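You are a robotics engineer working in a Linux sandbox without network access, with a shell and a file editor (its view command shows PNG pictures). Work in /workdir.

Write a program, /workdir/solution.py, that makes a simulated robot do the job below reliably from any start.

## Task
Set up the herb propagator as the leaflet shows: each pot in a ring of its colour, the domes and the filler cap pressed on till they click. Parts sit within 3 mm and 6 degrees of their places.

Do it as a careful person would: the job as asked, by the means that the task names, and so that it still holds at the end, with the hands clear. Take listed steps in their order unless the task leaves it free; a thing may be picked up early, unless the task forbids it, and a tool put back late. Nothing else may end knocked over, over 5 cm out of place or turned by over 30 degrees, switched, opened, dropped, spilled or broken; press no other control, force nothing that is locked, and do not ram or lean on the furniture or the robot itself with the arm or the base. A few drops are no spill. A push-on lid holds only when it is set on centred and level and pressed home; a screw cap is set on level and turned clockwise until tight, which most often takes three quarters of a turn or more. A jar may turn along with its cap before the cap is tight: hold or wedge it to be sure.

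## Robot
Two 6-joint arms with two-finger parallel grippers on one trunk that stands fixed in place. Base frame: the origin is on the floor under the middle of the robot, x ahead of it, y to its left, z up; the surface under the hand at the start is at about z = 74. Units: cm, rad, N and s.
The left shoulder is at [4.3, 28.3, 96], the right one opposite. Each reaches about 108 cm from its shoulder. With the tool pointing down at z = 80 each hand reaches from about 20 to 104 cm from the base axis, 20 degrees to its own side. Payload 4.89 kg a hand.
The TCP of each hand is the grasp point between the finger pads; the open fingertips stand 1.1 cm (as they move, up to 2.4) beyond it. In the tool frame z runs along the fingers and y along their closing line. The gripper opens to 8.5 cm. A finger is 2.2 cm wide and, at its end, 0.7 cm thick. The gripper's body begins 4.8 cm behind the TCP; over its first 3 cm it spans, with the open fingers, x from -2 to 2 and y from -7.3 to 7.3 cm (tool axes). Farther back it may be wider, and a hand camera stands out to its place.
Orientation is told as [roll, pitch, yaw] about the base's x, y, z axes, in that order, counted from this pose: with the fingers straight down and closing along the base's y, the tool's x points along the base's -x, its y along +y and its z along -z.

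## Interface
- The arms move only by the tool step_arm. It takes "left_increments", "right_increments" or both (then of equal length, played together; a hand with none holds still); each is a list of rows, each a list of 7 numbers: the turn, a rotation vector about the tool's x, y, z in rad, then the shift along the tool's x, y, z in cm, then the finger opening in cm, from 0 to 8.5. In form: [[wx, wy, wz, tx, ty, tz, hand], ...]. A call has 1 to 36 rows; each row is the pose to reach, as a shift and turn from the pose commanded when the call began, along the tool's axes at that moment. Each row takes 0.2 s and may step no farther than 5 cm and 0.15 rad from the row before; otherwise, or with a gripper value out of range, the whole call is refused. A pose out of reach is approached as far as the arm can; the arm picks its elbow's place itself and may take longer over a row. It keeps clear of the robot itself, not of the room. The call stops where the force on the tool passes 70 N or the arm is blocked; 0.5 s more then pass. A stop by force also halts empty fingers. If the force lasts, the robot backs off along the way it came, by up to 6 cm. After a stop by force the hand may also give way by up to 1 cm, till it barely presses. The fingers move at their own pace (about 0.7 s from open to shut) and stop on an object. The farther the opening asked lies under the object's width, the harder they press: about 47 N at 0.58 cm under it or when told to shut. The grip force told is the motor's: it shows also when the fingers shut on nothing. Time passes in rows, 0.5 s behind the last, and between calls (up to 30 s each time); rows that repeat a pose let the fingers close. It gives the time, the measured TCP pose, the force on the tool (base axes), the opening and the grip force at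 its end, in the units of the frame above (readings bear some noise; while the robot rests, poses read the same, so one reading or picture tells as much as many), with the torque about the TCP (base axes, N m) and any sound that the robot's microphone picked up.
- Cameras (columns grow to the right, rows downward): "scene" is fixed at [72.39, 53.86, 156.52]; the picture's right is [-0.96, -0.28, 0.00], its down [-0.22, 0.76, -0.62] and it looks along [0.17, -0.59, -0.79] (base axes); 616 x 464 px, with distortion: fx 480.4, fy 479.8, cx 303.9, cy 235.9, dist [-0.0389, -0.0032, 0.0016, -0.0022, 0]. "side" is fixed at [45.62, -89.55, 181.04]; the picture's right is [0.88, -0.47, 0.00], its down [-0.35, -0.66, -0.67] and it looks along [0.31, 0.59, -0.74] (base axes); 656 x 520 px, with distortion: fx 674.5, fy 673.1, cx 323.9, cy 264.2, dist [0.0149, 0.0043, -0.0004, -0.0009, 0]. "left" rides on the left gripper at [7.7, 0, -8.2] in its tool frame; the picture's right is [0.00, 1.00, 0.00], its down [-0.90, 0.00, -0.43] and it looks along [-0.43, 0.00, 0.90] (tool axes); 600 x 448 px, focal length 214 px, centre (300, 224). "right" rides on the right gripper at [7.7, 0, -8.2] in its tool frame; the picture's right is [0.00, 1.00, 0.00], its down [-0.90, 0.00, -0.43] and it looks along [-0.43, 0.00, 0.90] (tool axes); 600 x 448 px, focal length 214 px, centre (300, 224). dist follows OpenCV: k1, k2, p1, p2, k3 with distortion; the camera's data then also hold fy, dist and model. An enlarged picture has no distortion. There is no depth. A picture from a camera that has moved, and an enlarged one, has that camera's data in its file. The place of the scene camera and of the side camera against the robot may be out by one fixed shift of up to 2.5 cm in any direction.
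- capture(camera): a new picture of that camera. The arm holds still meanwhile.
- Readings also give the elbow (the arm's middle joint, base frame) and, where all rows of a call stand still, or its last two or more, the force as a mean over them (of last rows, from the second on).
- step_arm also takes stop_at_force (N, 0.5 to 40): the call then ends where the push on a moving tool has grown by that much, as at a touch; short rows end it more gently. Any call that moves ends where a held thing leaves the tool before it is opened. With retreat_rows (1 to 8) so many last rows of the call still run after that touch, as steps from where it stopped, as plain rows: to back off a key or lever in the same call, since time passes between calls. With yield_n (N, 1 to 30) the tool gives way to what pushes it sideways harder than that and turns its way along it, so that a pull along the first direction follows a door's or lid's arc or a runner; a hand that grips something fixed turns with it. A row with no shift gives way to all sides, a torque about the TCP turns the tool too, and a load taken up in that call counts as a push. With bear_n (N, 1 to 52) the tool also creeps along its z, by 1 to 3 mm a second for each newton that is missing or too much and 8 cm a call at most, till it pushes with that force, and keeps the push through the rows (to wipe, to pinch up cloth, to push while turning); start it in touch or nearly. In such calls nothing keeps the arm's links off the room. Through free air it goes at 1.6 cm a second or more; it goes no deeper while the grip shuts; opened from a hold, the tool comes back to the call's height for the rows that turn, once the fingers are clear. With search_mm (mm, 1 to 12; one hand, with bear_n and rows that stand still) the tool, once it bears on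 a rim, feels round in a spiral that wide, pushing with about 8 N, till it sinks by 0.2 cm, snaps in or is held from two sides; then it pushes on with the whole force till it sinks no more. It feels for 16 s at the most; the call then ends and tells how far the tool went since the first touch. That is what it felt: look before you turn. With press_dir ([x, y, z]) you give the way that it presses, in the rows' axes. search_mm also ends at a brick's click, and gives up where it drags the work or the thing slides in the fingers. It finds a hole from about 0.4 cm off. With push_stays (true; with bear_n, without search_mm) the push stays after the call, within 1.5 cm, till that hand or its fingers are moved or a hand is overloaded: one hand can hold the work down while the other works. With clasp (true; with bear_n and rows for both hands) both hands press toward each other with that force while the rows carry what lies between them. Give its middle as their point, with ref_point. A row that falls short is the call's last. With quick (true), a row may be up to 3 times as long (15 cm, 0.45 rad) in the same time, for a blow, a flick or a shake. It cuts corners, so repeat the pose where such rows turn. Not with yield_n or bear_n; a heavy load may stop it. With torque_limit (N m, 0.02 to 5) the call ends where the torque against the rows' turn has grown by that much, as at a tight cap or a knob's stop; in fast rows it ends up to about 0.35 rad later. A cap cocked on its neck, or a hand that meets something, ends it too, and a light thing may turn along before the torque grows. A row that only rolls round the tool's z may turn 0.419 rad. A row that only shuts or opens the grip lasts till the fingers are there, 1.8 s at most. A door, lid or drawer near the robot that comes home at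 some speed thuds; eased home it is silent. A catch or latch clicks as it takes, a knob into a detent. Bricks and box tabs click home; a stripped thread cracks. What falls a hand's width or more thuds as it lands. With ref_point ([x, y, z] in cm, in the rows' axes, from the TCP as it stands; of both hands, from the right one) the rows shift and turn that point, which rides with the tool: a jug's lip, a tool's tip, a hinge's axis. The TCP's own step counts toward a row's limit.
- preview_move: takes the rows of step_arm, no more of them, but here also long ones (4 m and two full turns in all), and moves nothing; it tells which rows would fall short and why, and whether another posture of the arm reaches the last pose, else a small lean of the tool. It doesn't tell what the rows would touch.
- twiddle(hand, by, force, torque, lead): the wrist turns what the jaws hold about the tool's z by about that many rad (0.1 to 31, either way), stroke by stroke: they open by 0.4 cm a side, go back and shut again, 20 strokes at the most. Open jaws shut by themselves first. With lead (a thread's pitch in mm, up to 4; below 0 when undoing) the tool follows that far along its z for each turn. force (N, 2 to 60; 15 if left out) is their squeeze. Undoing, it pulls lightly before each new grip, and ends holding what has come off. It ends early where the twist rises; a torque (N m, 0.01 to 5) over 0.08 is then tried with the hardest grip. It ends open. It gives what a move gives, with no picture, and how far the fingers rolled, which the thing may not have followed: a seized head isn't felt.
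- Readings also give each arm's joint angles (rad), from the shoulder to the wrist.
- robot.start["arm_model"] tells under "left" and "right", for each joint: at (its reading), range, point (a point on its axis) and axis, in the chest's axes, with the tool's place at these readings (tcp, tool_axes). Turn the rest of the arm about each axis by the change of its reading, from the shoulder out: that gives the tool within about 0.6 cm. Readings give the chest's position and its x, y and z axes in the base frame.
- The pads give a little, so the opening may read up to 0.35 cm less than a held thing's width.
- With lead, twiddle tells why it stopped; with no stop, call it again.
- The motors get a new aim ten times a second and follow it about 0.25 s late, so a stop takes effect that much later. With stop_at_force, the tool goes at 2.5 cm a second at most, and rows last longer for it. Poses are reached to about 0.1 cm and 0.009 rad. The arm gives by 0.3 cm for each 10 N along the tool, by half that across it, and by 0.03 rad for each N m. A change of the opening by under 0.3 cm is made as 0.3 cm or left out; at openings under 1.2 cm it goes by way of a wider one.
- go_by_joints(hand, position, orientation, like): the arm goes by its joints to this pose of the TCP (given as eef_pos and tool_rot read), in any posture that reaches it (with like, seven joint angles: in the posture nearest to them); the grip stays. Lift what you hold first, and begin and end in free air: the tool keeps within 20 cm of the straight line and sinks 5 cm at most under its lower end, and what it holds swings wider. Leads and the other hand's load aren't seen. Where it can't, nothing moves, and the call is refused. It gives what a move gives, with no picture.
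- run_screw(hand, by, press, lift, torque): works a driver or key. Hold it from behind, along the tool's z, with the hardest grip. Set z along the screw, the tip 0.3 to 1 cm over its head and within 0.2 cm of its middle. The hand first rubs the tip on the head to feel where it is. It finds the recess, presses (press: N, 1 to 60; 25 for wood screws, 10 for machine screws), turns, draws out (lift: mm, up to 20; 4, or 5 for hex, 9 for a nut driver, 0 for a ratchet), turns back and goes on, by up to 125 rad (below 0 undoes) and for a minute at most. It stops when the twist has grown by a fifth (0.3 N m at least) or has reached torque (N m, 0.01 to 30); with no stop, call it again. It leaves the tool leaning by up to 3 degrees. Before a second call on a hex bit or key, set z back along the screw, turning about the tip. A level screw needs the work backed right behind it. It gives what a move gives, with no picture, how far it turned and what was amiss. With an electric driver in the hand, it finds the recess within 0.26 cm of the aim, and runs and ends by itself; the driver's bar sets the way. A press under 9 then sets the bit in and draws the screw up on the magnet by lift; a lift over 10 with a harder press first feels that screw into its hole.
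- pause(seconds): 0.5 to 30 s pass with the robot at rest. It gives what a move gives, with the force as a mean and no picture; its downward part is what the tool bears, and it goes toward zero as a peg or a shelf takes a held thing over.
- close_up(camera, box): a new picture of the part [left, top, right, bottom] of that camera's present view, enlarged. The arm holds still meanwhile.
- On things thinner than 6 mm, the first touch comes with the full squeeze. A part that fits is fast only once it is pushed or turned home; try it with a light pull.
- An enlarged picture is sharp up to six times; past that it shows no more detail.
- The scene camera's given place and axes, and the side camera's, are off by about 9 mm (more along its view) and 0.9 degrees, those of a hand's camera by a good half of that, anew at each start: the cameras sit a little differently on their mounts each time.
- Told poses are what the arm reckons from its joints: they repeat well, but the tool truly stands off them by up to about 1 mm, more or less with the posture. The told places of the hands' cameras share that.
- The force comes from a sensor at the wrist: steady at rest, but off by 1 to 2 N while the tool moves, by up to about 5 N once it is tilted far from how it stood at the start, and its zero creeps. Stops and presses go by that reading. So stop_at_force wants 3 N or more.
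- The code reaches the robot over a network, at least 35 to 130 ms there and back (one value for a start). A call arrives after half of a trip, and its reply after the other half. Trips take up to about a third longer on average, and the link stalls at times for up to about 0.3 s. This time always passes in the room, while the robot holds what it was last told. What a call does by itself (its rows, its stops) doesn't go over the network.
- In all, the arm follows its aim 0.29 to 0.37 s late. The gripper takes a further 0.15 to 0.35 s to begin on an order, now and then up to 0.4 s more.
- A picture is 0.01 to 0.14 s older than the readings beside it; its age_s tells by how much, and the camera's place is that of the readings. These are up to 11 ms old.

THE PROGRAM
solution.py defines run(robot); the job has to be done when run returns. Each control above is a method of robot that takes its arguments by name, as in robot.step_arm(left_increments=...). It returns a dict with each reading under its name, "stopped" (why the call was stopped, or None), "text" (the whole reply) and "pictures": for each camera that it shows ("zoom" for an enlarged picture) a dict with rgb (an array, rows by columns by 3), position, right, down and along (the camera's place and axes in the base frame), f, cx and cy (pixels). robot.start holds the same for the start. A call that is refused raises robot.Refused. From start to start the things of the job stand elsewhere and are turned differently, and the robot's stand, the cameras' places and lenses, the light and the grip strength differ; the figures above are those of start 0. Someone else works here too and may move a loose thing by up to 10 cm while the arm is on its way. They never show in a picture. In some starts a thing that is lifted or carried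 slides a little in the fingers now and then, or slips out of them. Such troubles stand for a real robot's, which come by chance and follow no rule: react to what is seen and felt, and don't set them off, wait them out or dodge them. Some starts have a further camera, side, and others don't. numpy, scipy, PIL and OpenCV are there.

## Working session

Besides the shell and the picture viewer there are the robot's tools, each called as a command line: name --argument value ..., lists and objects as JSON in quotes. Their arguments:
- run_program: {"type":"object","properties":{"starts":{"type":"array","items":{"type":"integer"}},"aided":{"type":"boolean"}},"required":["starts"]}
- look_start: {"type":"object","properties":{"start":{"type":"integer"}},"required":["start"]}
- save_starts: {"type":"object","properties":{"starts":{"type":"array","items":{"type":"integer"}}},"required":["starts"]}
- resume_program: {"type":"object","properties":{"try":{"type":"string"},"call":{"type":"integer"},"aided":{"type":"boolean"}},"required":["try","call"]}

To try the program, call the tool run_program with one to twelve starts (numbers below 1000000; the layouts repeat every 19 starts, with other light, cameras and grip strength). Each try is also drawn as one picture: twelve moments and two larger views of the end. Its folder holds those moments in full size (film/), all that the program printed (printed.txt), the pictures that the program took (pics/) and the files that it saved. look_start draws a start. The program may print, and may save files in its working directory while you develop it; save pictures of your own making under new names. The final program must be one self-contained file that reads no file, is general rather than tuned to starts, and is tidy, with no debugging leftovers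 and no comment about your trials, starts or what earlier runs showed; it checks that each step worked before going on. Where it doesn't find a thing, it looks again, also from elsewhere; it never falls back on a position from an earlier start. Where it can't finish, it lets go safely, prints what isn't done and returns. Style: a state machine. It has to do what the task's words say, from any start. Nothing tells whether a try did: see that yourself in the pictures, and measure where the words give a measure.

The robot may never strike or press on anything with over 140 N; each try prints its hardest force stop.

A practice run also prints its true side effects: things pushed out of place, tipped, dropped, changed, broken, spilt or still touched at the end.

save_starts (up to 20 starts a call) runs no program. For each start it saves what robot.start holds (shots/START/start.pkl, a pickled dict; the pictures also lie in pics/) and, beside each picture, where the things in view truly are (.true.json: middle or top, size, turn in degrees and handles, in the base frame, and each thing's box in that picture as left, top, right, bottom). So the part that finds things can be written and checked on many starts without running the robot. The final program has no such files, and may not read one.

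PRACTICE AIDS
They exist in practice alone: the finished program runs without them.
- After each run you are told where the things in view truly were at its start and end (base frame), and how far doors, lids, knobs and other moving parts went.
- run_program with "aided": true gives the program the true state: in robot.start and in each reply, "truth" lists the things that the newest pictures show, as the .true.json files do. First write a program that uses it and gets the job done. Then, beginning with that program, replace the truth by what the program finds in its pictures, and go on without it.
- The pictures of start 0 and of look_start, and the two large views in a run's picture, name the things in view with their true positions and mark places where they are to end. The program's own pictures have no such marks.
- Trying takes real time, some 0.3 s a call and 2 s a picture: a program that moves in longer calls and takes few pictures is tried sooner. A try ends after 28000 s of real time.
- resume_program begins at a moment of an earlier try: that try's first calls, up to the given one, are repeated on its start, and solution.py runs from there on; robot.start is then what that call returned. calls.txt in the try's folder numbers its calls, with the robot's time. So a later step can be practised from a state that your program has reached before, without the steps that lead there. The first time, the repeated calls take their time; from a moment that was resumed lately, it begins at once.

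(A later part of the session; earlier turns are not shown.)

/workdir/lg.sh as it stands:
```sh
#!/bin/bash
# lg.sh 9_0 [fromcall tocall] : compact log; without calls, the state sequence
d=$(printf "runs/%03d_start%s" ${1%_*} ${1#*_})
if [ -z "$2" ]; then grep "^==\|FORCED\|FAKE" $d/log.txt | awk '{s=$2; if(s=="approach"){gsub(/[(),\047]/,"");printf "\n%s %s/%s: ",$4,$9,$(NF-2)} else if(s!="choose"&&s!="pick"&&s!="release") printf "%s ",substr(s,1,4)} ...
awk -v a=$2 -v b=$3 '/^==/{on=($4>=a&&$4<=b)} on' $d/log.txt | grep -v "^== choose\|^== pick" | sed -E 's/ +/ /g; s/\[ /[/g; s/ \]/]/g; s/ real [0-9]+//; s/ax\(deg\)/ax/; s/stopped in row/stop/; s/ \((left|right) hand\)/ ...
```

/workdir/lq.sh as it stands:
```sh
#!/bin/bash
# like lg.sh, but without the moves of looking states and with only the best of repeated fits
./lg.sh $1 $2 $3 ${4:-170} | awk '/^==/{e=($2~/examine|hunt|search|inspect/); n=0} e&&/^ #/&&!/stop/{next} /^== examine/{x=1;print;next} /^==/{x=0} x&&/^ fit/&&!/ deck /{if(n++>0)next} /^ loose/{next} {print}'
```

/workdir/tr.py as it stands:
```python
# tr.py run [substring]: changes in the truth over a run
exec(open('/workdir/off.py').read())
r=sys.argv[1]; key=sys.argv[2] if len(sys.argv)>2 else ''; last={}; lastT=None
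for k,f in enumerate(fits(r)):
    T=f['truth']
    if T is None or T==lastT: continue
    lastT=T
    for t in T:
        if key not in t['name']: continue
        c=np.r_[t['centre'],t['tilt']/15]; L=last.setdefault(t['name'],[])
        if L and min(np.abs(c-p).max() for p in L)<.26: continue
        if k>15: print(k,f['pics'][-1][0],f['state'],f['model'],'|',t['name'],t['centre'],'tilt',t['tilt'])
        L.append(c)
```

```bash
cd /workdir && ./lq.sh 27_45 256 290 150 | head -60
```

```text
== approach call 256 t 456 ('dome', 'on the pot in the back yellow ring', 0)
 grip right cost 1.16 pick [0 0.2 -3.05] put [0 0.2 -2.58] [69.46 -39.82 74.34] lean 0 
 #257 460s r 2rows [69.13 -39.86 85.13] [0 0.2 -3.05] F [0.0, -0.2, 0.1] gap 6.14 0.0 
 #258 462s r 4rows [69.01 -39.84 84.37] [0.01 0.2 -3.06] F [-0.6, -0.4, 1.1] gap 6.14 0.0 
 fit144 dome p115 s0.00 [69.46 -39.82 74.34] d [0. 0. 0.] ax [0 0] [0 0 0]/[48 0 0] ERR [-6.64 -6.33 -0.06] tilt 0 
== give_up_grip call 260 t 462 ('dome', 'on the pot in the back yellow ring', 0)
== approach call 260 t 462 ('dome', 'on the pot in the back yellow ring', 0)
 grip right cost 1.15 pick [0 0.2 -2.97] put [0 0.2 -2.58] [76.16 -33.5 74.34] lean 0 
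 #261 466s r 2rows [69. -39.87 85.17] [0.01 0.2 -3.06] F [-0.4, 0.0, -0.2] gap 6.14 0.1 
 #262 467s r 6rows [75.78 -33.52 84.4] [0 0.2 -2.97] F [0.0, -0.4, 0.5] gap 6.14 0.1 
 fit145 dome p116 s0.85 [83.76 -24.89 74.34] d [0.01 0.11 0.] ax [0. 0.] [48 0 0]/[48 18 0] ERR [0.06 0.01 -0.06] tilt 0 
 fit146 dome p116 s0.89 [83.77 -33.51 74.34] d [0.02 -0.01 0.] ax [0. 0] [48 0 0]/[48 0 0] ERR [0.07 -0.01 -0.06] tilt 0 
 fit147 dome p117 s0.89 [76.21 -33.51 74.48] d [0.06 -0.01 0.15] ax [0 0] [48 0 0]/[48 0 0] ERR [0.11 -0.01 0.08] tilt 0 
== grasp call 264 t 467 ('dome', 'on the pot in the back yellow ring', 0)
 #265 472s r 19rows [75.78 -33.67 77.4] [0 0.2 -2.97] F [-0.4, -0.8, 0.8] gap 6.14 0.0 
 fit148 dome p118 s0.88 [76.19 -33.52 74.4] d [-0.03 -0.01 -0.09] ax [0. 0] [47 15 0]/[48 15 0] ERR [0.09 -0.02 0] tilt 0 
 #267 474s r 1rows [75.78 -33.66 77.42] [0. 0.2 -2.97] F [0.0, -0.9, 1.5] gap 4.66 8.6 
== carry call 267 t 474 ('dome', 'on the pot in the back yellow ring', 1)
 #268 476s r 6rows [75.74 -33.67 89.53] [0. 0.2 -2.97] F [-0.4, -0.6, 0.1] gap 4.66 8.8 
 #269 479s r 11rows [87.08 -0.99 85.33] [0. 0.2 -2.58] F [-0.2, 0.0, 0.6] gap 4.66 9.0 
== align call 269 t 479 ('dome', 'on the pot in the back yellow ring', 1)
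 fit149 deck p119 s0.81 [83.84 -3.66 77.73] d [0. 0.03 -0.1] ax [0 0] yaw -87.76 ERR [0.04 -0.06 -0.02] tilt 0 yaw -88.0 
 fit150 dome p120 s0.75 [87.46 -0.83 82.19] d [-0.08 -0.06 -0.05] ax [-0.6 -0.2] [40 14 0]/[48 15 0] ERR [0.04 -0.04 -0.11] tilt 0 
== insert call 271 t 479 ('dome', 'on the pot in the back yellow ring', 1)
 #272 481s r 7rows [87.11 -0.99 84.91] [0. 0.2 -2.58] F [-0.2, -0.2, 0.6] gap 4.74 13.4 ['stop 4: touch
 #273 482s r 2rows [87.1 -0.98 85.23] [0. 0.2 -2.58] F [0.1, -0.3, 0.2] gap 4.66 12.6 
== carry call 273 t 482 ('dome', 'on the pot in the back yellow ring', 1)
 #274 483s r 3rows [87.1 -0.98 89.57] [0. 0.2 -2.58] F [0.3, 0.1, 0.1] gap 4.66 12.1 
 #275 485s r 4rows [87.06 -0.92 85.24] [0. 0.19 -2.58] F [-0.7, 0.1, 0.6] gap 4.66 12.2 
== align call 275 t 485 ('dome', 'on the pot in the back yellow ring', 1)
 fit151 deck p121 s0.81 [83.85 -3.67 77.75] d [0.01 -0.01 -0.09] ax [0 0] yaw -87.73 ERR [0.05 -0.07 0] tilt 0 yaw -88.0 
 fit152 dome p122 s0.75 [87.41 -0.89 82.18] d [-0.01 -0.11 0.05] ax [0.6 -0.2] [41 8 0]/[48 16 0] ERR [0.03 -0.1 -0.12] tilt 2 
== insert call 277 t 485 ('dome', 'on the pot in the back yellow ring', 1)
 #278 486s r 7rows [87.09 -0.88 84.7] [0 0.2 -2.57] F [0.0, 0.3, 2.0] gap 4.74 12.9 ['stop 4: touch
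 #279 488s r 2rows [87.08 -0.88 85.17] [0.01 0.2 -2.57] F [0.3, -0.7, -0.2] gap 4.74 12.9 
== put_back call 279 t 488 ('dome', 'on the pot in the back yellow ring', 1)
 #280 489s r 3rows [87.06 -0.92 89.48] [0.01 0.2 -2.57] F [-0.4, -0.2, 0.0] gap 4.74 12.8 
 #281 492s r 12rows [75.76 -33.33 81.44] [0.01 0.19 -2.97] F [-0.2, 0.2, 0.8] gap 4.74 12.5 
 #282 495s r 11rows [75.91 -33.48 77.2] [0.01 0.2 -2.97] F [0.7, -0.5, 2.8] gap 4.66 11.4 
 #283 496s r 1rows [75.89 -33.48 77.08] [0.01 0.2 -2.97] F [-0.4, -0.8, 0.5] gap 6.25 0.1 
 #284 498s r 4rows [75.89 -33.49 84.44] [0.01 0.2 -2.97] F [-0.1, 0.4, 0.2] gap 6.25 0.1 
== inspect call 284 t 498 ('dome', 'on the pot in the back yellow ring', 1)
 fit153 deck p123 s0.92 [83.82 -3.64 77.78] d [-0.03 0.03 -0.06] ax [0 0] yaw -87.75 ERR [0.02 -0.05 0.03] tilt 0 yaw -88.0 
 fit154 filler cap p124 s0.92 [80.69 -15.58 76.99] d [0 -0.04 0.02] ax [0. 0] [73 0 0 0]/[73 0 0 0] ERR [0.09 0.02 -0.01] tilt 0 
 fit155 orange pot p124 s0.64 [79.92 6.59 74.86] d [0.03 0 0.02] ax [-0.1 0.] [0 17 4 44 27]/[0 38 10 44 52] ERR [0.01 -0.01 0.06] tilt 0 
 fit156 yellow pot p124 s0.12 [87.21 -0.63 75.26] d [-0.14 0.1 0.39] ax [0.2 0] [0 27 2 0 2]/[0 70 6 31 65] ERR [-0.28 -0.53 -1.24] tilt 41 
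 fit157 yellow pot p124 s0.73 [80.06 -0.93 74.87] d [0.01 0 -0.01] ax [0.2 -0.1] [0 19 0 43 41]/[0 51 0 43 53] ERR [0.07 -0.04 0.07] tilt 0 
 fit158 purple pot p124 s0.62 [87.61 -8.32 74.93] d [-0.01 -0.07 0.07] ax [0.2 -0.1] [0 17 0 44 25]/[0 48 0 44 52] ERR [0.02 -0.02 0.13] tilt 0 
 fit159 purple pot p124 s0.53 [80.47 -8.67 74.9] d [0.01 -0.01 0.05] ax [-0.1 0.] [0 26 0 41 19]/[0 70 0 41 55] ERR [0.06 0.03 0.1] tilt 0 
 fit160 dome p124 s0.90 [87. 6.95 79.56] d [0.05 0.01 -0.13] ax [0 -0.1] [96 11 0]/[96 41 0] ERR [3.3 31.85 5.16] tilt 0 
== examine call 289 t 504 ('dome', 'on the pot in the back yellow ring', 1)
 clues [('dome', [76.2, -33.5, 76.6]), ('yellow pot', [87.4, -0.7, 78.2])]
 fit161 dome p127 s0.96 [76.29 -33.4 74.34] d [0.04 0.06 0.] ax [0 -0.7] [144 36 0]/[144 42 0] ERR [0.09 -0.03 -0.06] tilt 0 
```

```bash
cd /workdir && python tr.py 27_45 yellow | head; ./lq.sh 27_43 345 451 140 | grep -A2 "^== exam" | head -20;  python tr.py 27_42 purple | head -30
```

```text
80 p51 align deck | yellow parsley pot [87.0, -0.5, 82.3] tilt 0
82 p53 check deck | yellow parsley pot [87.1, -0.5, 77.5] tilt 0
87 p58 hunt deck | yellow parsley pot [87.3, -0.1, 79.2] tilt 42
87 p58 hunt deck | yellow parsley pot [79.2, -9.0, 79.5] tilt 107
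101 p75 hand_over yellow pot | yellow parsley pot [68.9, -2.1, 91.2] tilt 51
102 p76 align deck | yellow parsley pot [80.1, -1.1, 82.5] tilt 3
104 p78 check deck | yellow parsley pot [79.9, -0.9, 77.5] tilt 0
223 p215 align deck | yellow parsley pot [87.3, -0.8, 82.4] tilt 1
== examine call 365 t 672 None
 clues [('dome', [86.2, -24.0, 76.4])]
 fit194 dome p157 s0.97 [86.81 -24.25 77.94] d [-0.06 0. 0.04] ax [-6. 49.6] [0 0 215]/[0 0 216] ERR [5.96 3.92 -0.03] tilt 0 
--
== examine call 445 t 804 None
 clues [('dome', [86.2, -23.8, 76.4])]
 fit218 dome p192 s0.97 [86.81 -24.26 77.89] d [-0.05 0.01 0.03] ax [-5.7 49.6] [0 0 215]/[0 0 216] ERR [5.97 3.92 -0.09] tilt 0 
55 p37 hunt orange pot | purple chive pot [82.8, -47.0, 76.6] tilt 75
55 p37 hunt orange pot | purple chive pot [91.9, -44.4, 77.1] tilt 0
112 p57 align deck | purple chive pot [88.5, -17.4, 82.0] tilt 2
114 p59 check deck | purple chive pot [88.6, -17.5, 77.5] tilt 0
196 p147 hunt dome | purple chive pot [79.3, -46.3, 76.6] tilt 75
218 p158 hunt dome | purple chive pot [75.3, -46.2, 76.6] tilt 75
244 p172 hunt dome | purple chive pot [77.7, -38.4, 76.6] tilt 75
282 p189 hunt dome | purple chive pot [83.2, -38.7, 76.6] tilt 75
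344 p215 hunt dome | purple chive pot [81.0, -39.0, 76.6] tilt 75
357 p223 hunt dome | purple chive pot [84.4, -38.4, 76.6] tilt 75
410 p246 hunt dome | purple chive pot [88.1, -37.9, 76.6] tilt 75
463 p269 hunt dome | purple chive pot [91.8, -37.5, 76.6] tilt 75
516 p292 hunt dome | purple chive pot [86.5, -36.6, 76.6] tilt 75
571 p316 hunt dome | purple chive pot [81.1, -36.9, 76.6] tilt 75
626 p340 hunt dome | purple chive pot [75.8, -37.2, 76.6] tilt 75
688 p366 hunt dome | purple chive pot [70.5, -37.6, 76.6] tilt 75
750 p392 hunt dome | purple chive pot [65.4, -39.4, 76.6] tilt 75
805 p416 hunt dome | purple chive pot [68.7, -37.9, 76.6] tilt 75
867 p442 hunt dome | purple chive pot [72.9, -35.9, 76.6] tilt 75
929 p468 hunt dome | purple chive pot [68.2, -35.3, 76.6] tilt 75
982 p491 hunt dome | purple chive pot [72.0, -36.3, 76.6] tilt 75
1035 p514 hunt dome | purple chive pot [76.4, -38.8, 76.6] tilt 75
1088 p537 hunt dome | purple chive pot [73.8, -41.4, 76.6] tilt 75
1136 p561 hunt dome | purple chive pot [73.3, -42.8, 76.6] tilt 75
1174 p578 hunt dome | purple chive pot [72.7, -45.0, 76.6] tilt 75
1220 p598 hunt dome | purple chive pot [72.5, -48.0, 76.6] tilt 75
1260 p614 align deck | purple chive pot [81.7, -18.0, 82.1] tilt 1
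1262 p616 check deck | purple chive pot [81.6, -17.8, 77.5] tilt 0
1280 p629 hunt deck | purple chive pot [88.9, -17.3, 77.5] tilt 0
1281 p633 hunt dome | purple chive pot [81.2, -17.9, 77.8] tilt 4
```

```bash
cd /workdir && ./lg.sh 27_42 307 345 150 | grep -v "fit.* deck" | awk '/^== exam/{x=1;n=0} /^== (nud|los|hun|app|giv)/{x=0} x&&/^ #/{next} x&&/^ fit/{if(n++>0)next} {print}' | head -60
```

```text
== approach call 307 t 576 ('purple pot', 'in the front purple ring', 0)
 grip right cost 2.21 pick [0. 0.79 -2.81] put [0 -0.5 0.15] [92.61 -43.3 75.84] lean 74 
 #308 586s r 36rows [86.39 -38.28 85.71] [0.63 0.4 -1.86] F [-0.1, 2.2, 0.8] gap 6.12 0.1 
 #309 589s r 10rows [87.8 -44.96 84.35] [0.01 0.79 -2.81] F [-0.4, 2.5, 0.5] gap 6.12 0.1 
 fit187 purple pot p139 s0.00 [92.61 -43.3 75.84] d [0. 0. 0.] ax [-52.1 -17.7] [0 0 0 0 0]/[25 20 23 24 24] ERR [7.35 2.87 -0.01] tilt 75 
== give_up_grip call 311 t 589 ('purple pot', 'in the front purple ring', 0)
== examine call 311 t 589 ('purple pot', 'in the front purple ring', 0)
 clues [('purple pot', [89.6, -44.3, 76.8])]
 fit188 purple pot p142 s0.84 [85.29 -46.26 75.85] d [-0.1 0.02 0.12] ax [-52.4 -17.3] [82 31 15 21 11]/[88 34 19 21 21] ERR [0.02 -0.08 -0.03] tilt 7
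== nudge call 318 t 599 ('purple pot', 'in the front purple ring', 0)
 #319 628s r 36rows [86.8 -47.38 85.53] [-0.26 0.07 1.65] F [-0.4, -0.4, 0.3] gap 0.0 33.4 
 #320 631s r 9rows [88.17 -47.43 84.37] [0. 0.2 2.62] F [-0.7, -1.1, 0.8] gap 0.0 33.0 
 #321 632s r 1rows [88.15 -47.42 84.37] [0. 0.2 2.62] F [-0.8, -0.9, 0.7] gap 0.0 33.3 
 #322 636s r 17rows [88.18 -47.42 77.29] [0. 0.2 2.62] F [-0.6, -0.8, 0.4] gap 0.0 33.2 
 #323 640s r 17rows [82.2 -47.51 77.3] [0. 0.2 2.62] F [0.2, -0.3, 0.5] gap 0.0 33.1 
 #324 641s r 3rows [83.36 -47.44 77.27] [0. 0.2 2.62] F [-0.7, -0.5, -0.1] gap 0.0 33.4 
== lost call 324 t 641 ('purple pot', 'in the front purple ring', 0)
 #325 643s r 3rows [83.39 -47.46 81.23] [0. 0.2 2.62] F [-0.5, -0.9, 0.9] gap 0.0 32.9 
== hunt call 325 t 643 ('purple pot', 'in the front purple ring', 0)
 #326 644s r 3rows [83.36 -47.46 85.71] [0. 0.2 2.62] F [-0.2, -0.5, 0.0] gap 0.0 33.2 
 #327 652s r 36rows [77.46 -48.72 92.34] [0.27 0.26 -2.16] F [0.0, 1.1, -0.4] gap 8.52 0.0 
 #328 654s r 7rows [76.5 -48.86 93.33] [0 0.4 -2.94] F [-0.3, 0.5, 0.2] gap 8.52 0.0 
 fit196 dome p147 s0.92 [83.54 -34.87 74.35] d [-0.03 0.05 0.] ax [0.1 0.2] [72 44 0]/[72 47 0] ERR [-0.16 0.03 -0.05] tilt 0 
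 fit197 dome p147 s0.93 [83.76 -52.26 74.35] d [0.04 0.04 0.] ax [0.1 0] [95 0 0]/[96 0 0] ERR [0.06 0.04 -0.05] tilt 0 
 fit198 dome p147 s0.91 [75.96 -34.93 74.35] d [-0.03 0.08 0.] ax [-0.1 0.2] [72 28 0]/[72 37 0] ERR [-0.14 -0.03 -0.05] tilt 0 
 fit199 dome p147 s0.94 [79.47 -41.09 74.33] d [-0.62 0.76 0.] ax [-0.1 0.4] [96 0 0]/[96 0 0] ERR [-0.14 0.02 -0.07] tilt 0 
 fit200 dome p147 s0.89 [75.14 -43.41 74.38] d [-0.19 0.06 0.] ax [0.6 -0.4] [48 0 0]/[48 0 0] ERR [-0.14 -0.02 -0.02] tilt 0 
 fit201 dome p147 s0.89 [76.1 -52.13 74.35] d [-0.05 0.06 0.] ax [0 0] [48 0 0]/[48 0 0] ERR [-7.6 0.17 -0.05] tilt 0 
== examine call 333 t 654 ('purple pot', 'in the front purple ring', 0)
 clues [('purple pot', [79.5, -46.2, 76.5]), ('purple pot', [79.8, -46.0, 76.5]), ('purple pot', [79.2, -48.2, 76.5]), ('purple pot', [79.5, -48.0, 76
 fit202 purple pot p150 s0.82 [81.17 -44.6 75.89] d [0.01 -0.03 -0.04] ax [-41.9 -35.9] [81 40 55 47 23]/[83 42 71 48 48] ERR [-0.1 0.01 0.02] tilt 75
== examine call 339 t 663 ('purple pot', 'in the front purple ring', 0)
 clues [('dome', [80.1, -41.8, 76.7])]
 fit210 dome p153 s0.93 [79.67 -42.03 74.49] d [0.74 0.88 -0.35] ax [-1.8 12.1] [142 0 0]/[144 16 0] ERR [-0.01 -0.42 0.04] tilt 0 
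== nudge call 345 t 680 ('purple pot', 'in the front purple ring', 0)
 #346 708s r 36rows [82.82 -45.34 85.] [-0.17 0.13 1.52] F [-0.6, -0.7, 0.3] gap 0.0 30.4 
 #347 710s r 6rows [84.36 -45.55 84.41] [0. 0.2 2.09] F [-0.2, -0.5, 1.2] gap 0.0 30.5 
 #348 710s r 1rows [84.35 -45.56 84.41] [0. 0.2 2.09] F [-0.3, -0.5, 1.2] gap 0.0 30.7 
 #349 715s r 17rows [84.41 -45.53 77.28] [0. 0.2 2.09] F [-0.7, -1.4, 0.9] gap 0.0 31.0 
 #350 719s r 17rows [78.57 -47.07 77.26] [0. 0.2 2.09] F [0.4, -1.1, 0.9] gap 0.0 30.7 
 #351 720s r 3rows [79.77 -46.76 77.27] [0. 0.2 2.09] F [-1.0, -1.2, 1.0] gap 0.0 31.3 
```

```bash
cd /workdir && ./lg.sh 27_42 1442 1490 160 | grep -v "fit.* deck" | awk '/^== (exam|insp)/{x=1;n=0} /^== (nud|los|hun|app|giv|gra)/{x=0} x&&/^ #/{next} x&&/^ fit/{if(n++>0)next} {print}' | head -50; cat h5.py
```

```text
== approach call 1442 t 3265 ('yellow pot', 'in the back yellow ring', 1)
 grip right cost 1.70 pick [0.07 0.3 -0.28] put [0 -0.4 0.96] [79.44 -9.38 77.12] lean 40 
 #1443 3279s r 26rows [82.19 -10.63 87.72] [0.07 0.3 -0.28] F [-1.3, -0.8, -1.4] gap 6.12 0.0 
 fit1341 float p662 s0.82 [75.76 9.32 74.35] d [0.26 -0.93 0.] ax [0 0.] [48 48]/[48 63] ERR [-0.24 0.02 0] tilt 0 
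 fit1342 yellow pot p663 s0.72 [79.36 -9.42 77.22] d [-0.08 -0.03 0.1] ax [34.7 -13.5] [9 14 11 23 21]/[15 20 19 23 25] ERR [-0.1 0.05 0.07] tilt 40 
== grasp call 1445 t 3279 ('yellow pot', 'in the back yellow ring', 1)
 #1446 3283s r 16rows [82.19 -10.55 82.02] [0.07 0.3 -0.28] F [-0.9, -1.2, -1.6] gap 6.12 0.1 
 fit1343 yellow pot p664 s0.72 [79.35 -9.42 77.17] d [-0.02 0. -0.04] ax [34.8 -13.4] [8 16 11 23 22]/[15 21 21 23 25] ERR [-0.11 0.05 0.02] tilt 40 
 #1448 3285s r 1rows [82.19 -10.55 82.04] [0.07 0.3 -0.28] F [-1.3, -1.5, -1.7] gap 4.72 20.5 
== carry call 1448 t 3285 ('yellow pot', 'in the back yellow ring', 2)
 #1449 3287s r 6rows [82.24 -10.55 92.57] [0.07 0.3 -0.28] F [-0.9, -1.9, -2.9] gap 4.72 20.6 
 #1450 3292s r 17rows [87.16 -9.99 86.55] [-0.01 -0.42 0.96] F [-0.9, 0.6, 16.5] gap 4.72 17.8 
== align call 1450 t 3292 ('yellow pot', 'in the back yellow ring', 2)
 fit1345 yellow pot p666 s0.19 [88.03 -8.73 81.11] d [0.37 0.5 0.25] ax [-0.7 -0.2] [11 3 8 0 0]/[23 13 23 24 24] ERR [0.3 0.47 -1.29] tilt 2 
 fit1346 yellow pot p666 s0.08 [88.78 -7.7 81.1] d [0.16 0.15 -0.23] ax [-13.5 -18.5] [1 2 5 0 0]/[11 13 16 21 27] ERR [0.44 0.62 -1.53] tilt 2 
 fit1347 yellow pot p666 s0.07 [88.82 -7.63 81.03] d [0.2 0.23 0.4] ax [-13.5 -18.6] [0 3 5 0 0]/[11 13 16 21 27] ERR [0.49 0.7 -1.6] tilt 2 
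 fit1348 yellow pot p666 s0.11 [88.25 -8.41 81.04] d [0.1 0.12 0.03] ax [-7.5 -9.9] [4 0 6 0 0]/[16 12 19 23 25] ERR [0.2 0.33 -1.43] tilt 2 
 fit1349 yellow pot p666 s0.09 [88.28 -8.35 81.] d [0.12 0.16 0.69] ax [-7.5 -9.9] [4 0 5 0 0]/[16 12 19 23 25] ERR [0.23 0.38 -1.47] tilt 2 
 fit1350 yellow pot p666 s0.18 [88.03 -8.73 81.11] d [0.36 0.49 0.26] ax [-0.6 -0.2] [11 3 7 0 0]/[23 13 23 24 24] ERR [0.29 0.46 -1.29] tilt 2 
 fit1351 yellow pot p666 s0.04 [87.64 -9.27 80.36] d [-0.03 -0.05 0.21] ax [-1. -0.5] [0 1 4 0 0]/[21 11 21 23 25] ERR [-0.1 -0.09 -2.04] tilt 2 
 fit1352 yellow pot p666 s0.18 [87.63 -9.26 81.42] d [0.46 0.69 0.54] ax [5.1 8.2] [9 1 10 0 0]/[27 7 25 24 24] ERR [0.17 0.33 -1.02] tilt 2 
 fit1353 yellow pot p666 s0.07 [87.13 -9.92 80.74] d [-0.05 0.02 0.56] ax [5.7 9.] [0 0 8 0 0]/[25 7 25 25 23] ERR [-0.3 -0.29 -1.71] tilt 2 
 fit1354 yellow pot p666 s0.24 [87.17 -10.04 81.74] d [0.49 0.6 0.67] ax [12.2 18.3] [4 4 13 0 0]/[31 12 37 0 0] ERR [0.04 0.02 -0.87] tilt 2 
 fit1355 yellow pot p666 s0.12 [86.96 -10.12 81.07] d [0.27 0.52 0.71] ax [11.8 17.9] [0 0 11 0 0]/[30 10 48 0 0] ERR [-0.18 -0.07 -1.52] tilt 2 
== put_back call 1452 t 3292 ('yellow pot', 'in the back yellow ring', 2)
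 #1453 3294s r 4rows [87.09 -9.92 91.12] [0.01 -0.4 0.96] F [-1.0, 0.5, -2.5] gap 4.68 16.9 
 #1454 3298s r 17rows [82.24 -10.62 86.06] [0.07 0.3 -0.27] F [-0.6, -1.4, -1.3] gap 4.68 16.9 
 #1455 3301s r 11rows [82.19 -10.55 81.81] [0.07 0.3 -0.28] F [-2.3, 0.7, 0.1] gap 4.68 17.4 
 #1456 3302s r 1rows [82.2 -10.53 81.7] [0.07 0.3 -0.28] F [-1.4, -0.9, -1.2] gap 6.08 0.1 
 #1457 3304s r 4rows [82.16 -10.53 87.54] [0.07 0.3 -0.28] F [-0.7, -0.6, -2.5] gap 6.08 0.0 
== inspect call 1457 t 3304 ('yellow pot', 'in the back yellow ring', 2)
 fit1357 filler cap p668 s0.89 [81.66 -24.57 76.97] d [-0.05 -0.05 -0.09] ax [0. 0] [56 0 0 0]/[57 0 0 0] ERR [0.06 -0.07 -0.03] tilt 0 
== examine call 1462 t 3312 ('yellow pot', 'in the back yellow ring', 2)
 clues [('yellow pot', [81.4, -10.1, 79.4])]
 fit1362 yellow pot p671 s0.69 [79.33 -9.8 77.09] d [0 -0.01 0.01] ax [36.6 -6.2] [21 45 24 71 48]/[37 61 52 71 73] ERR [-0.05 0.1 -0.05] tilt 41 
== approach call 1469 t 3321 ('yellow pot', 'in the back yellow ring', 2)
 grip right cost 1.90 pick [-0.06 0.2 -0.25] put [0 -0.5 1.05] [79.33 -9.8 77.09] lean 40 
 #1470 3335s r 25rows [82.19 -10.25 87.6] [-0.06 0.2 -0.24] F [-0.8, -1.5, -1.1] gap 6.08 0.1 
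 fit1370 yellow pot p674 s0.68 [79.22 -9.81 77.24] d [-0.11 -0.01 0.15] ax [37.1 -6.1] [10 15 11 24 18]/[18 20 21 24 24] ERR [-0.13 0.1 0.08] tilt 41 
== grasp call 1472 t 3335 ('yellow pot', 'in the back yellow ring', 2)
 #1473 3339s r 15rows [82.11 -10.21 82.16] [-0.05 0.21 -0.24] F [-1.3, -0.8, -0.2] gap 6.08 0.0 
 fit1371 yellow pot p675 s0.70 [79.23 -9.79 77.18] d [0.01 0.02 -0.07] ax [36.9 -6.1] [11 16 11 23 21]/[18 20 23 23 25] ERR [-0.13 0.12 0.02] tilt 41 
 #1475 3341s r 1rows [82.12 -10.2 82.17] [-0.05 0.21 -0.23] F [-1.1, -1.3, -0.4] gap 4.75 20.8 
== carry call 1475 t 3341 ('yellow pot', 'in the back yellow ring', 3)
 #1476 3343s r 6rows [82.04 -10.2 92.71] [-0.05 0.21 -0.23] F [-0.7, -1.5, -1.8] gap 4.75 21.1 
 #1477 3348s r 18rows [87.21 -10.23 86.57] [-0.02 -0.52 1.06] F [-0.4, 2.4, 15.5] gap 4.72 16.9 
== align call 1477 t 3348 ('yellow pot', 'in the back yellow ring', 3)
 fit1373 yellow pot p677 s0.07 [87.96 -8.88 80.85] d [0.15 0.35 -0.04] ax [-1.3 -0.7] [3 0 4 0 0]/[24 9 23 24 24] ERR [0 0.19 -1.55] tilt 3 
 fit1374 yellow pot p677 s0.18 [88.79 -7.57 82.15] d [0.15 0.19 0.74] ax [-12.3 -19.9] [0 5 4 0 10]/[15 11 18 23 25] ERR [0.31 0.59 -0.49] tilt 3 
 fit1375 yellow pot p677 s0.11 [88.79 -7.56 81.5] d [0.13 0.19 0.78] ax [-12.2 -19.8] [4 0 6 0 0]/[14 12 18 23 25] ERR [0.32 0.61 -1.14] tilt 3 
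exec(open('g8.py').read().split("if __name__")[0])
rng=np.random.default_rng(int(sys.argv[1]))
REST={DOME:(145,180),CAP:(59,180),TUBE:(83,95),FLOAT:(90,),POTS['orange']:(75,90,180)}
for it in range(int(sys.argv[2])):
    n=int(rng.integers(19)); j=world(n); j.arms[1].camera.calibrated=True
    m=[DOME,POTS['orange'],DOME,POTS['orange'],CAP,TUBE,FLOAT][it%7]
    for step in j.steps:
        if any(s.model is m for s in step): break
        for s in step: s.filled=s.target; s.clicked=True; j.loose.remove(next(p for p in j.loose if p.model is s.model))
    c=[p for p in j.loose if p.model is m]; p=c[rng.integers(len(c))]; j.loose.remove(p); lean=rng.choice(REST[m]); hd=rng.uniform(0,6.28)
    ax=turn(hd*UP)@turn([0,np.radians(lean),0]); S=np.vstack([s.surface(.5) for s in m.solids[:3]])
    for _ in range(200):
        q=Pose(p.pose.at+rng.normal(size=3)*4*[1,1,0]-ax@[0,0,m.height/2],ax); q=q.shifted((74.4-q.point(S)[:,2].min())*UP)
        if min(s.distance(q.point(S)).min() for s in j.obstacles())>0 and abs(j.base.local(m.middle(q))[:2]/[15,8]).max()>1: break
    part=Part(m,q); j.loose.append(part); seat=next(s for s in j.seats if s.model is m); t=time.time(); g=j.plan(part,seat)
    o=f'{n:2d} {m.name:11s} lean {lean} head {np.degrees(hd):3.0f} {part.middle[:2].round(0)} {time.time()-t:.0f}s '
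    if g:
        pk=q@g.tool; o+=f'{g.arm.side[0]} cost {g.cost:.1f} slant {np.pi-pk.lean:.2f} rel {np.pi-g.tool.lean:.1f}'
        if g.next_grip: h=g.next_grip; o+=f' HAND-OVER rel {np.pi-h.tool.lean:.1f} V {np.pi-(g.meeting@g.tool).lean:.2f} rolls {g.arm.posture(pk).roll:.1f}>{g.arm.posture(g.meeting@g.tool).roll:.1f} {h.arm.posture(g.meeting@h.tool).roll:.1f} y.y {abs(g.tool.axes[:,1]@h.tool.axes[:,1]):.2f}'
    if not g:
        near=sorted((min(s.distance(q.point(S)).min() for s in x.solids),x.model.name[:6]) for x in j.loose if x is not part)[:2]
        tr=min(s.distance(q.point(S)).min() for s in j.built()); t=time.time(); pu=plan_nudge(min(j.arms,key=lambda a:flat_distance(a.base,q.at)),m,j.part_site(part,part)); nu=' NUDGE %s slant %.1f %.0fs'%(pu[1][:2].round(1),np.pi-pu[0].lean,time.time()-t) if pu else ' NO NUDGE'
        if pu: part.pose=q.shifted(pu[1]*5/6); nu+=' then %s'%bool(j.plan(part,seat))
        o+=' '.join('%s %.1f'%x[::-1] for x in near)+' trough %.1f'%tr+nu
        print(o,flush=True)
```

```bash
cd /workdir && cat g8.py | head -40; ls shots | head -30; python - <<'E'
import cv2,numpy as np
ims=[cv2.resize(cv2.imread(f'/workdir/shots/{n}/pics/000_scene.png'),(616,464)) for n in (0,2,4,5,7,9)]
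cv2.imwrite('/workdir/v/a.png',np.vstack([np.hstack(ims[:3]),np.hstack(ims[3:])]))
E
```

```text
exec(open('src/a_vision.py').read()+open('src/b_arm.py').read()+open('src/c_job.py').read())
import pickle,glob,json,time,sys
np.set_printoptions(precision=2,suppress=True,linewidth=190)
class Rb: pass
def tool_angles(axes): return Rotation.from_matrix(axes @ TOOL_DOWN).as_euler("xyz")
def world(n):
    r=Rb(); r.start=pickle.load(open(f'shots/{n}/start.pkl','rb')); j=Job(r); T={}
    for f in glob.glob(f'shots/{n}/pics/*.true.json'):
        for t in json.load(open(f))['things']: T[t['name'],tuple(t['centre'])]=t
    for t in T.values():
        nm=t['name']; x,y,_=t['centre']; z=t['foot_top_z'][0]; yaw=np.radians(t['yaw'])
        if 'trough' in nm: j.base=place(x,y,z+3.8,yaw)
        elif 'deck' in nm: j.loose.append(Part(DECK,place(x,y,z+.4,yaw)))
        else: j.loose.append(Part(POTS[nm.split()[0]] if nm.endswith('pot') else DOME if 'dome' in nm else CAP if 'cap' in nm else TUBE if 'tube' in nm else FLOAT,place(x,y,z)))
    d=[p.pose.at for p in j.loose if p.model is DOME]
    if len(d)==5:
        d=np.array(d); d=d[np.lexsort((d[:,1],d[:,0]>d[:,0].mean()))]; j.loose.append(Part(DOME,Pose(d[2]+d[0]-d[3])))
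    j.arms[0].camera.calibrated=True; j.searches=1
    return j
def room(j,arm,pose,model,obs):
    pts=pose.point(hand_points(model.width,model.width+FINGER_PLAY)); J=arm.posture(pose).joints
    return min([9]+[s.distance(pts).min() for s in obs]),min([9]+[s.distance(J).min()-WRIST_RADIUS for s in obs])
if __name__=='__main__':
  for n in map(int,sys.argv[1:]):
    j=world(n); print('==',n,j.base.at)
    while True:
        t=time.time(); j.rounds=0; s=j.choose(); s=(s() if s.__name__=='pick' else s).__name__
        if s=='calibrate_other': j.arms[1].camera.calibrated=True; continue
        if s!='approach': print(s); break
        g=j.grip; a=g.arm; pk=j.part.pose@g.tool; pt=j.base@j.seat.target@g.spin@g.tool; m=j.part.model
        print(f'{m.name:11s}{j.seat.where[-18:]:19s}{a.side[0]} {j.part.pose.at[:2]} cost {g.cost:.2f} pitch {tool_angles(pk.axes)[1]:.1f} rolls {a.posture(pk).roll:.2f} {a.posture(pt).roll:.2f} str {a.posture(pk).stretch:.1f} {a.posture(pt).stretch:.1f}',np.array(room(j,a,pk,m,j.obstacles(j.part,j.seats[0]))),np.array(room(j,a,pt,m,j.obstacles(j.part,j.seat.under,j.seats[0])+[DECK.solids[1].placed(j.base)]*(m is not DECK))),f'{time.time()-t:.1f}s')
        j.loose.remove(j.part); j.seat.filled=j.seat.target; j.seat.clicked=True; j.arm=a
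        a.reading={**a.reading,a.side+'_eef_pos':pt.at,a.side+'_tool_rot':tool_angles(pt.axes)}
0
1
10
11
12
13
14
15
16
17
18
2
3
4
5
6
7
8
9
```

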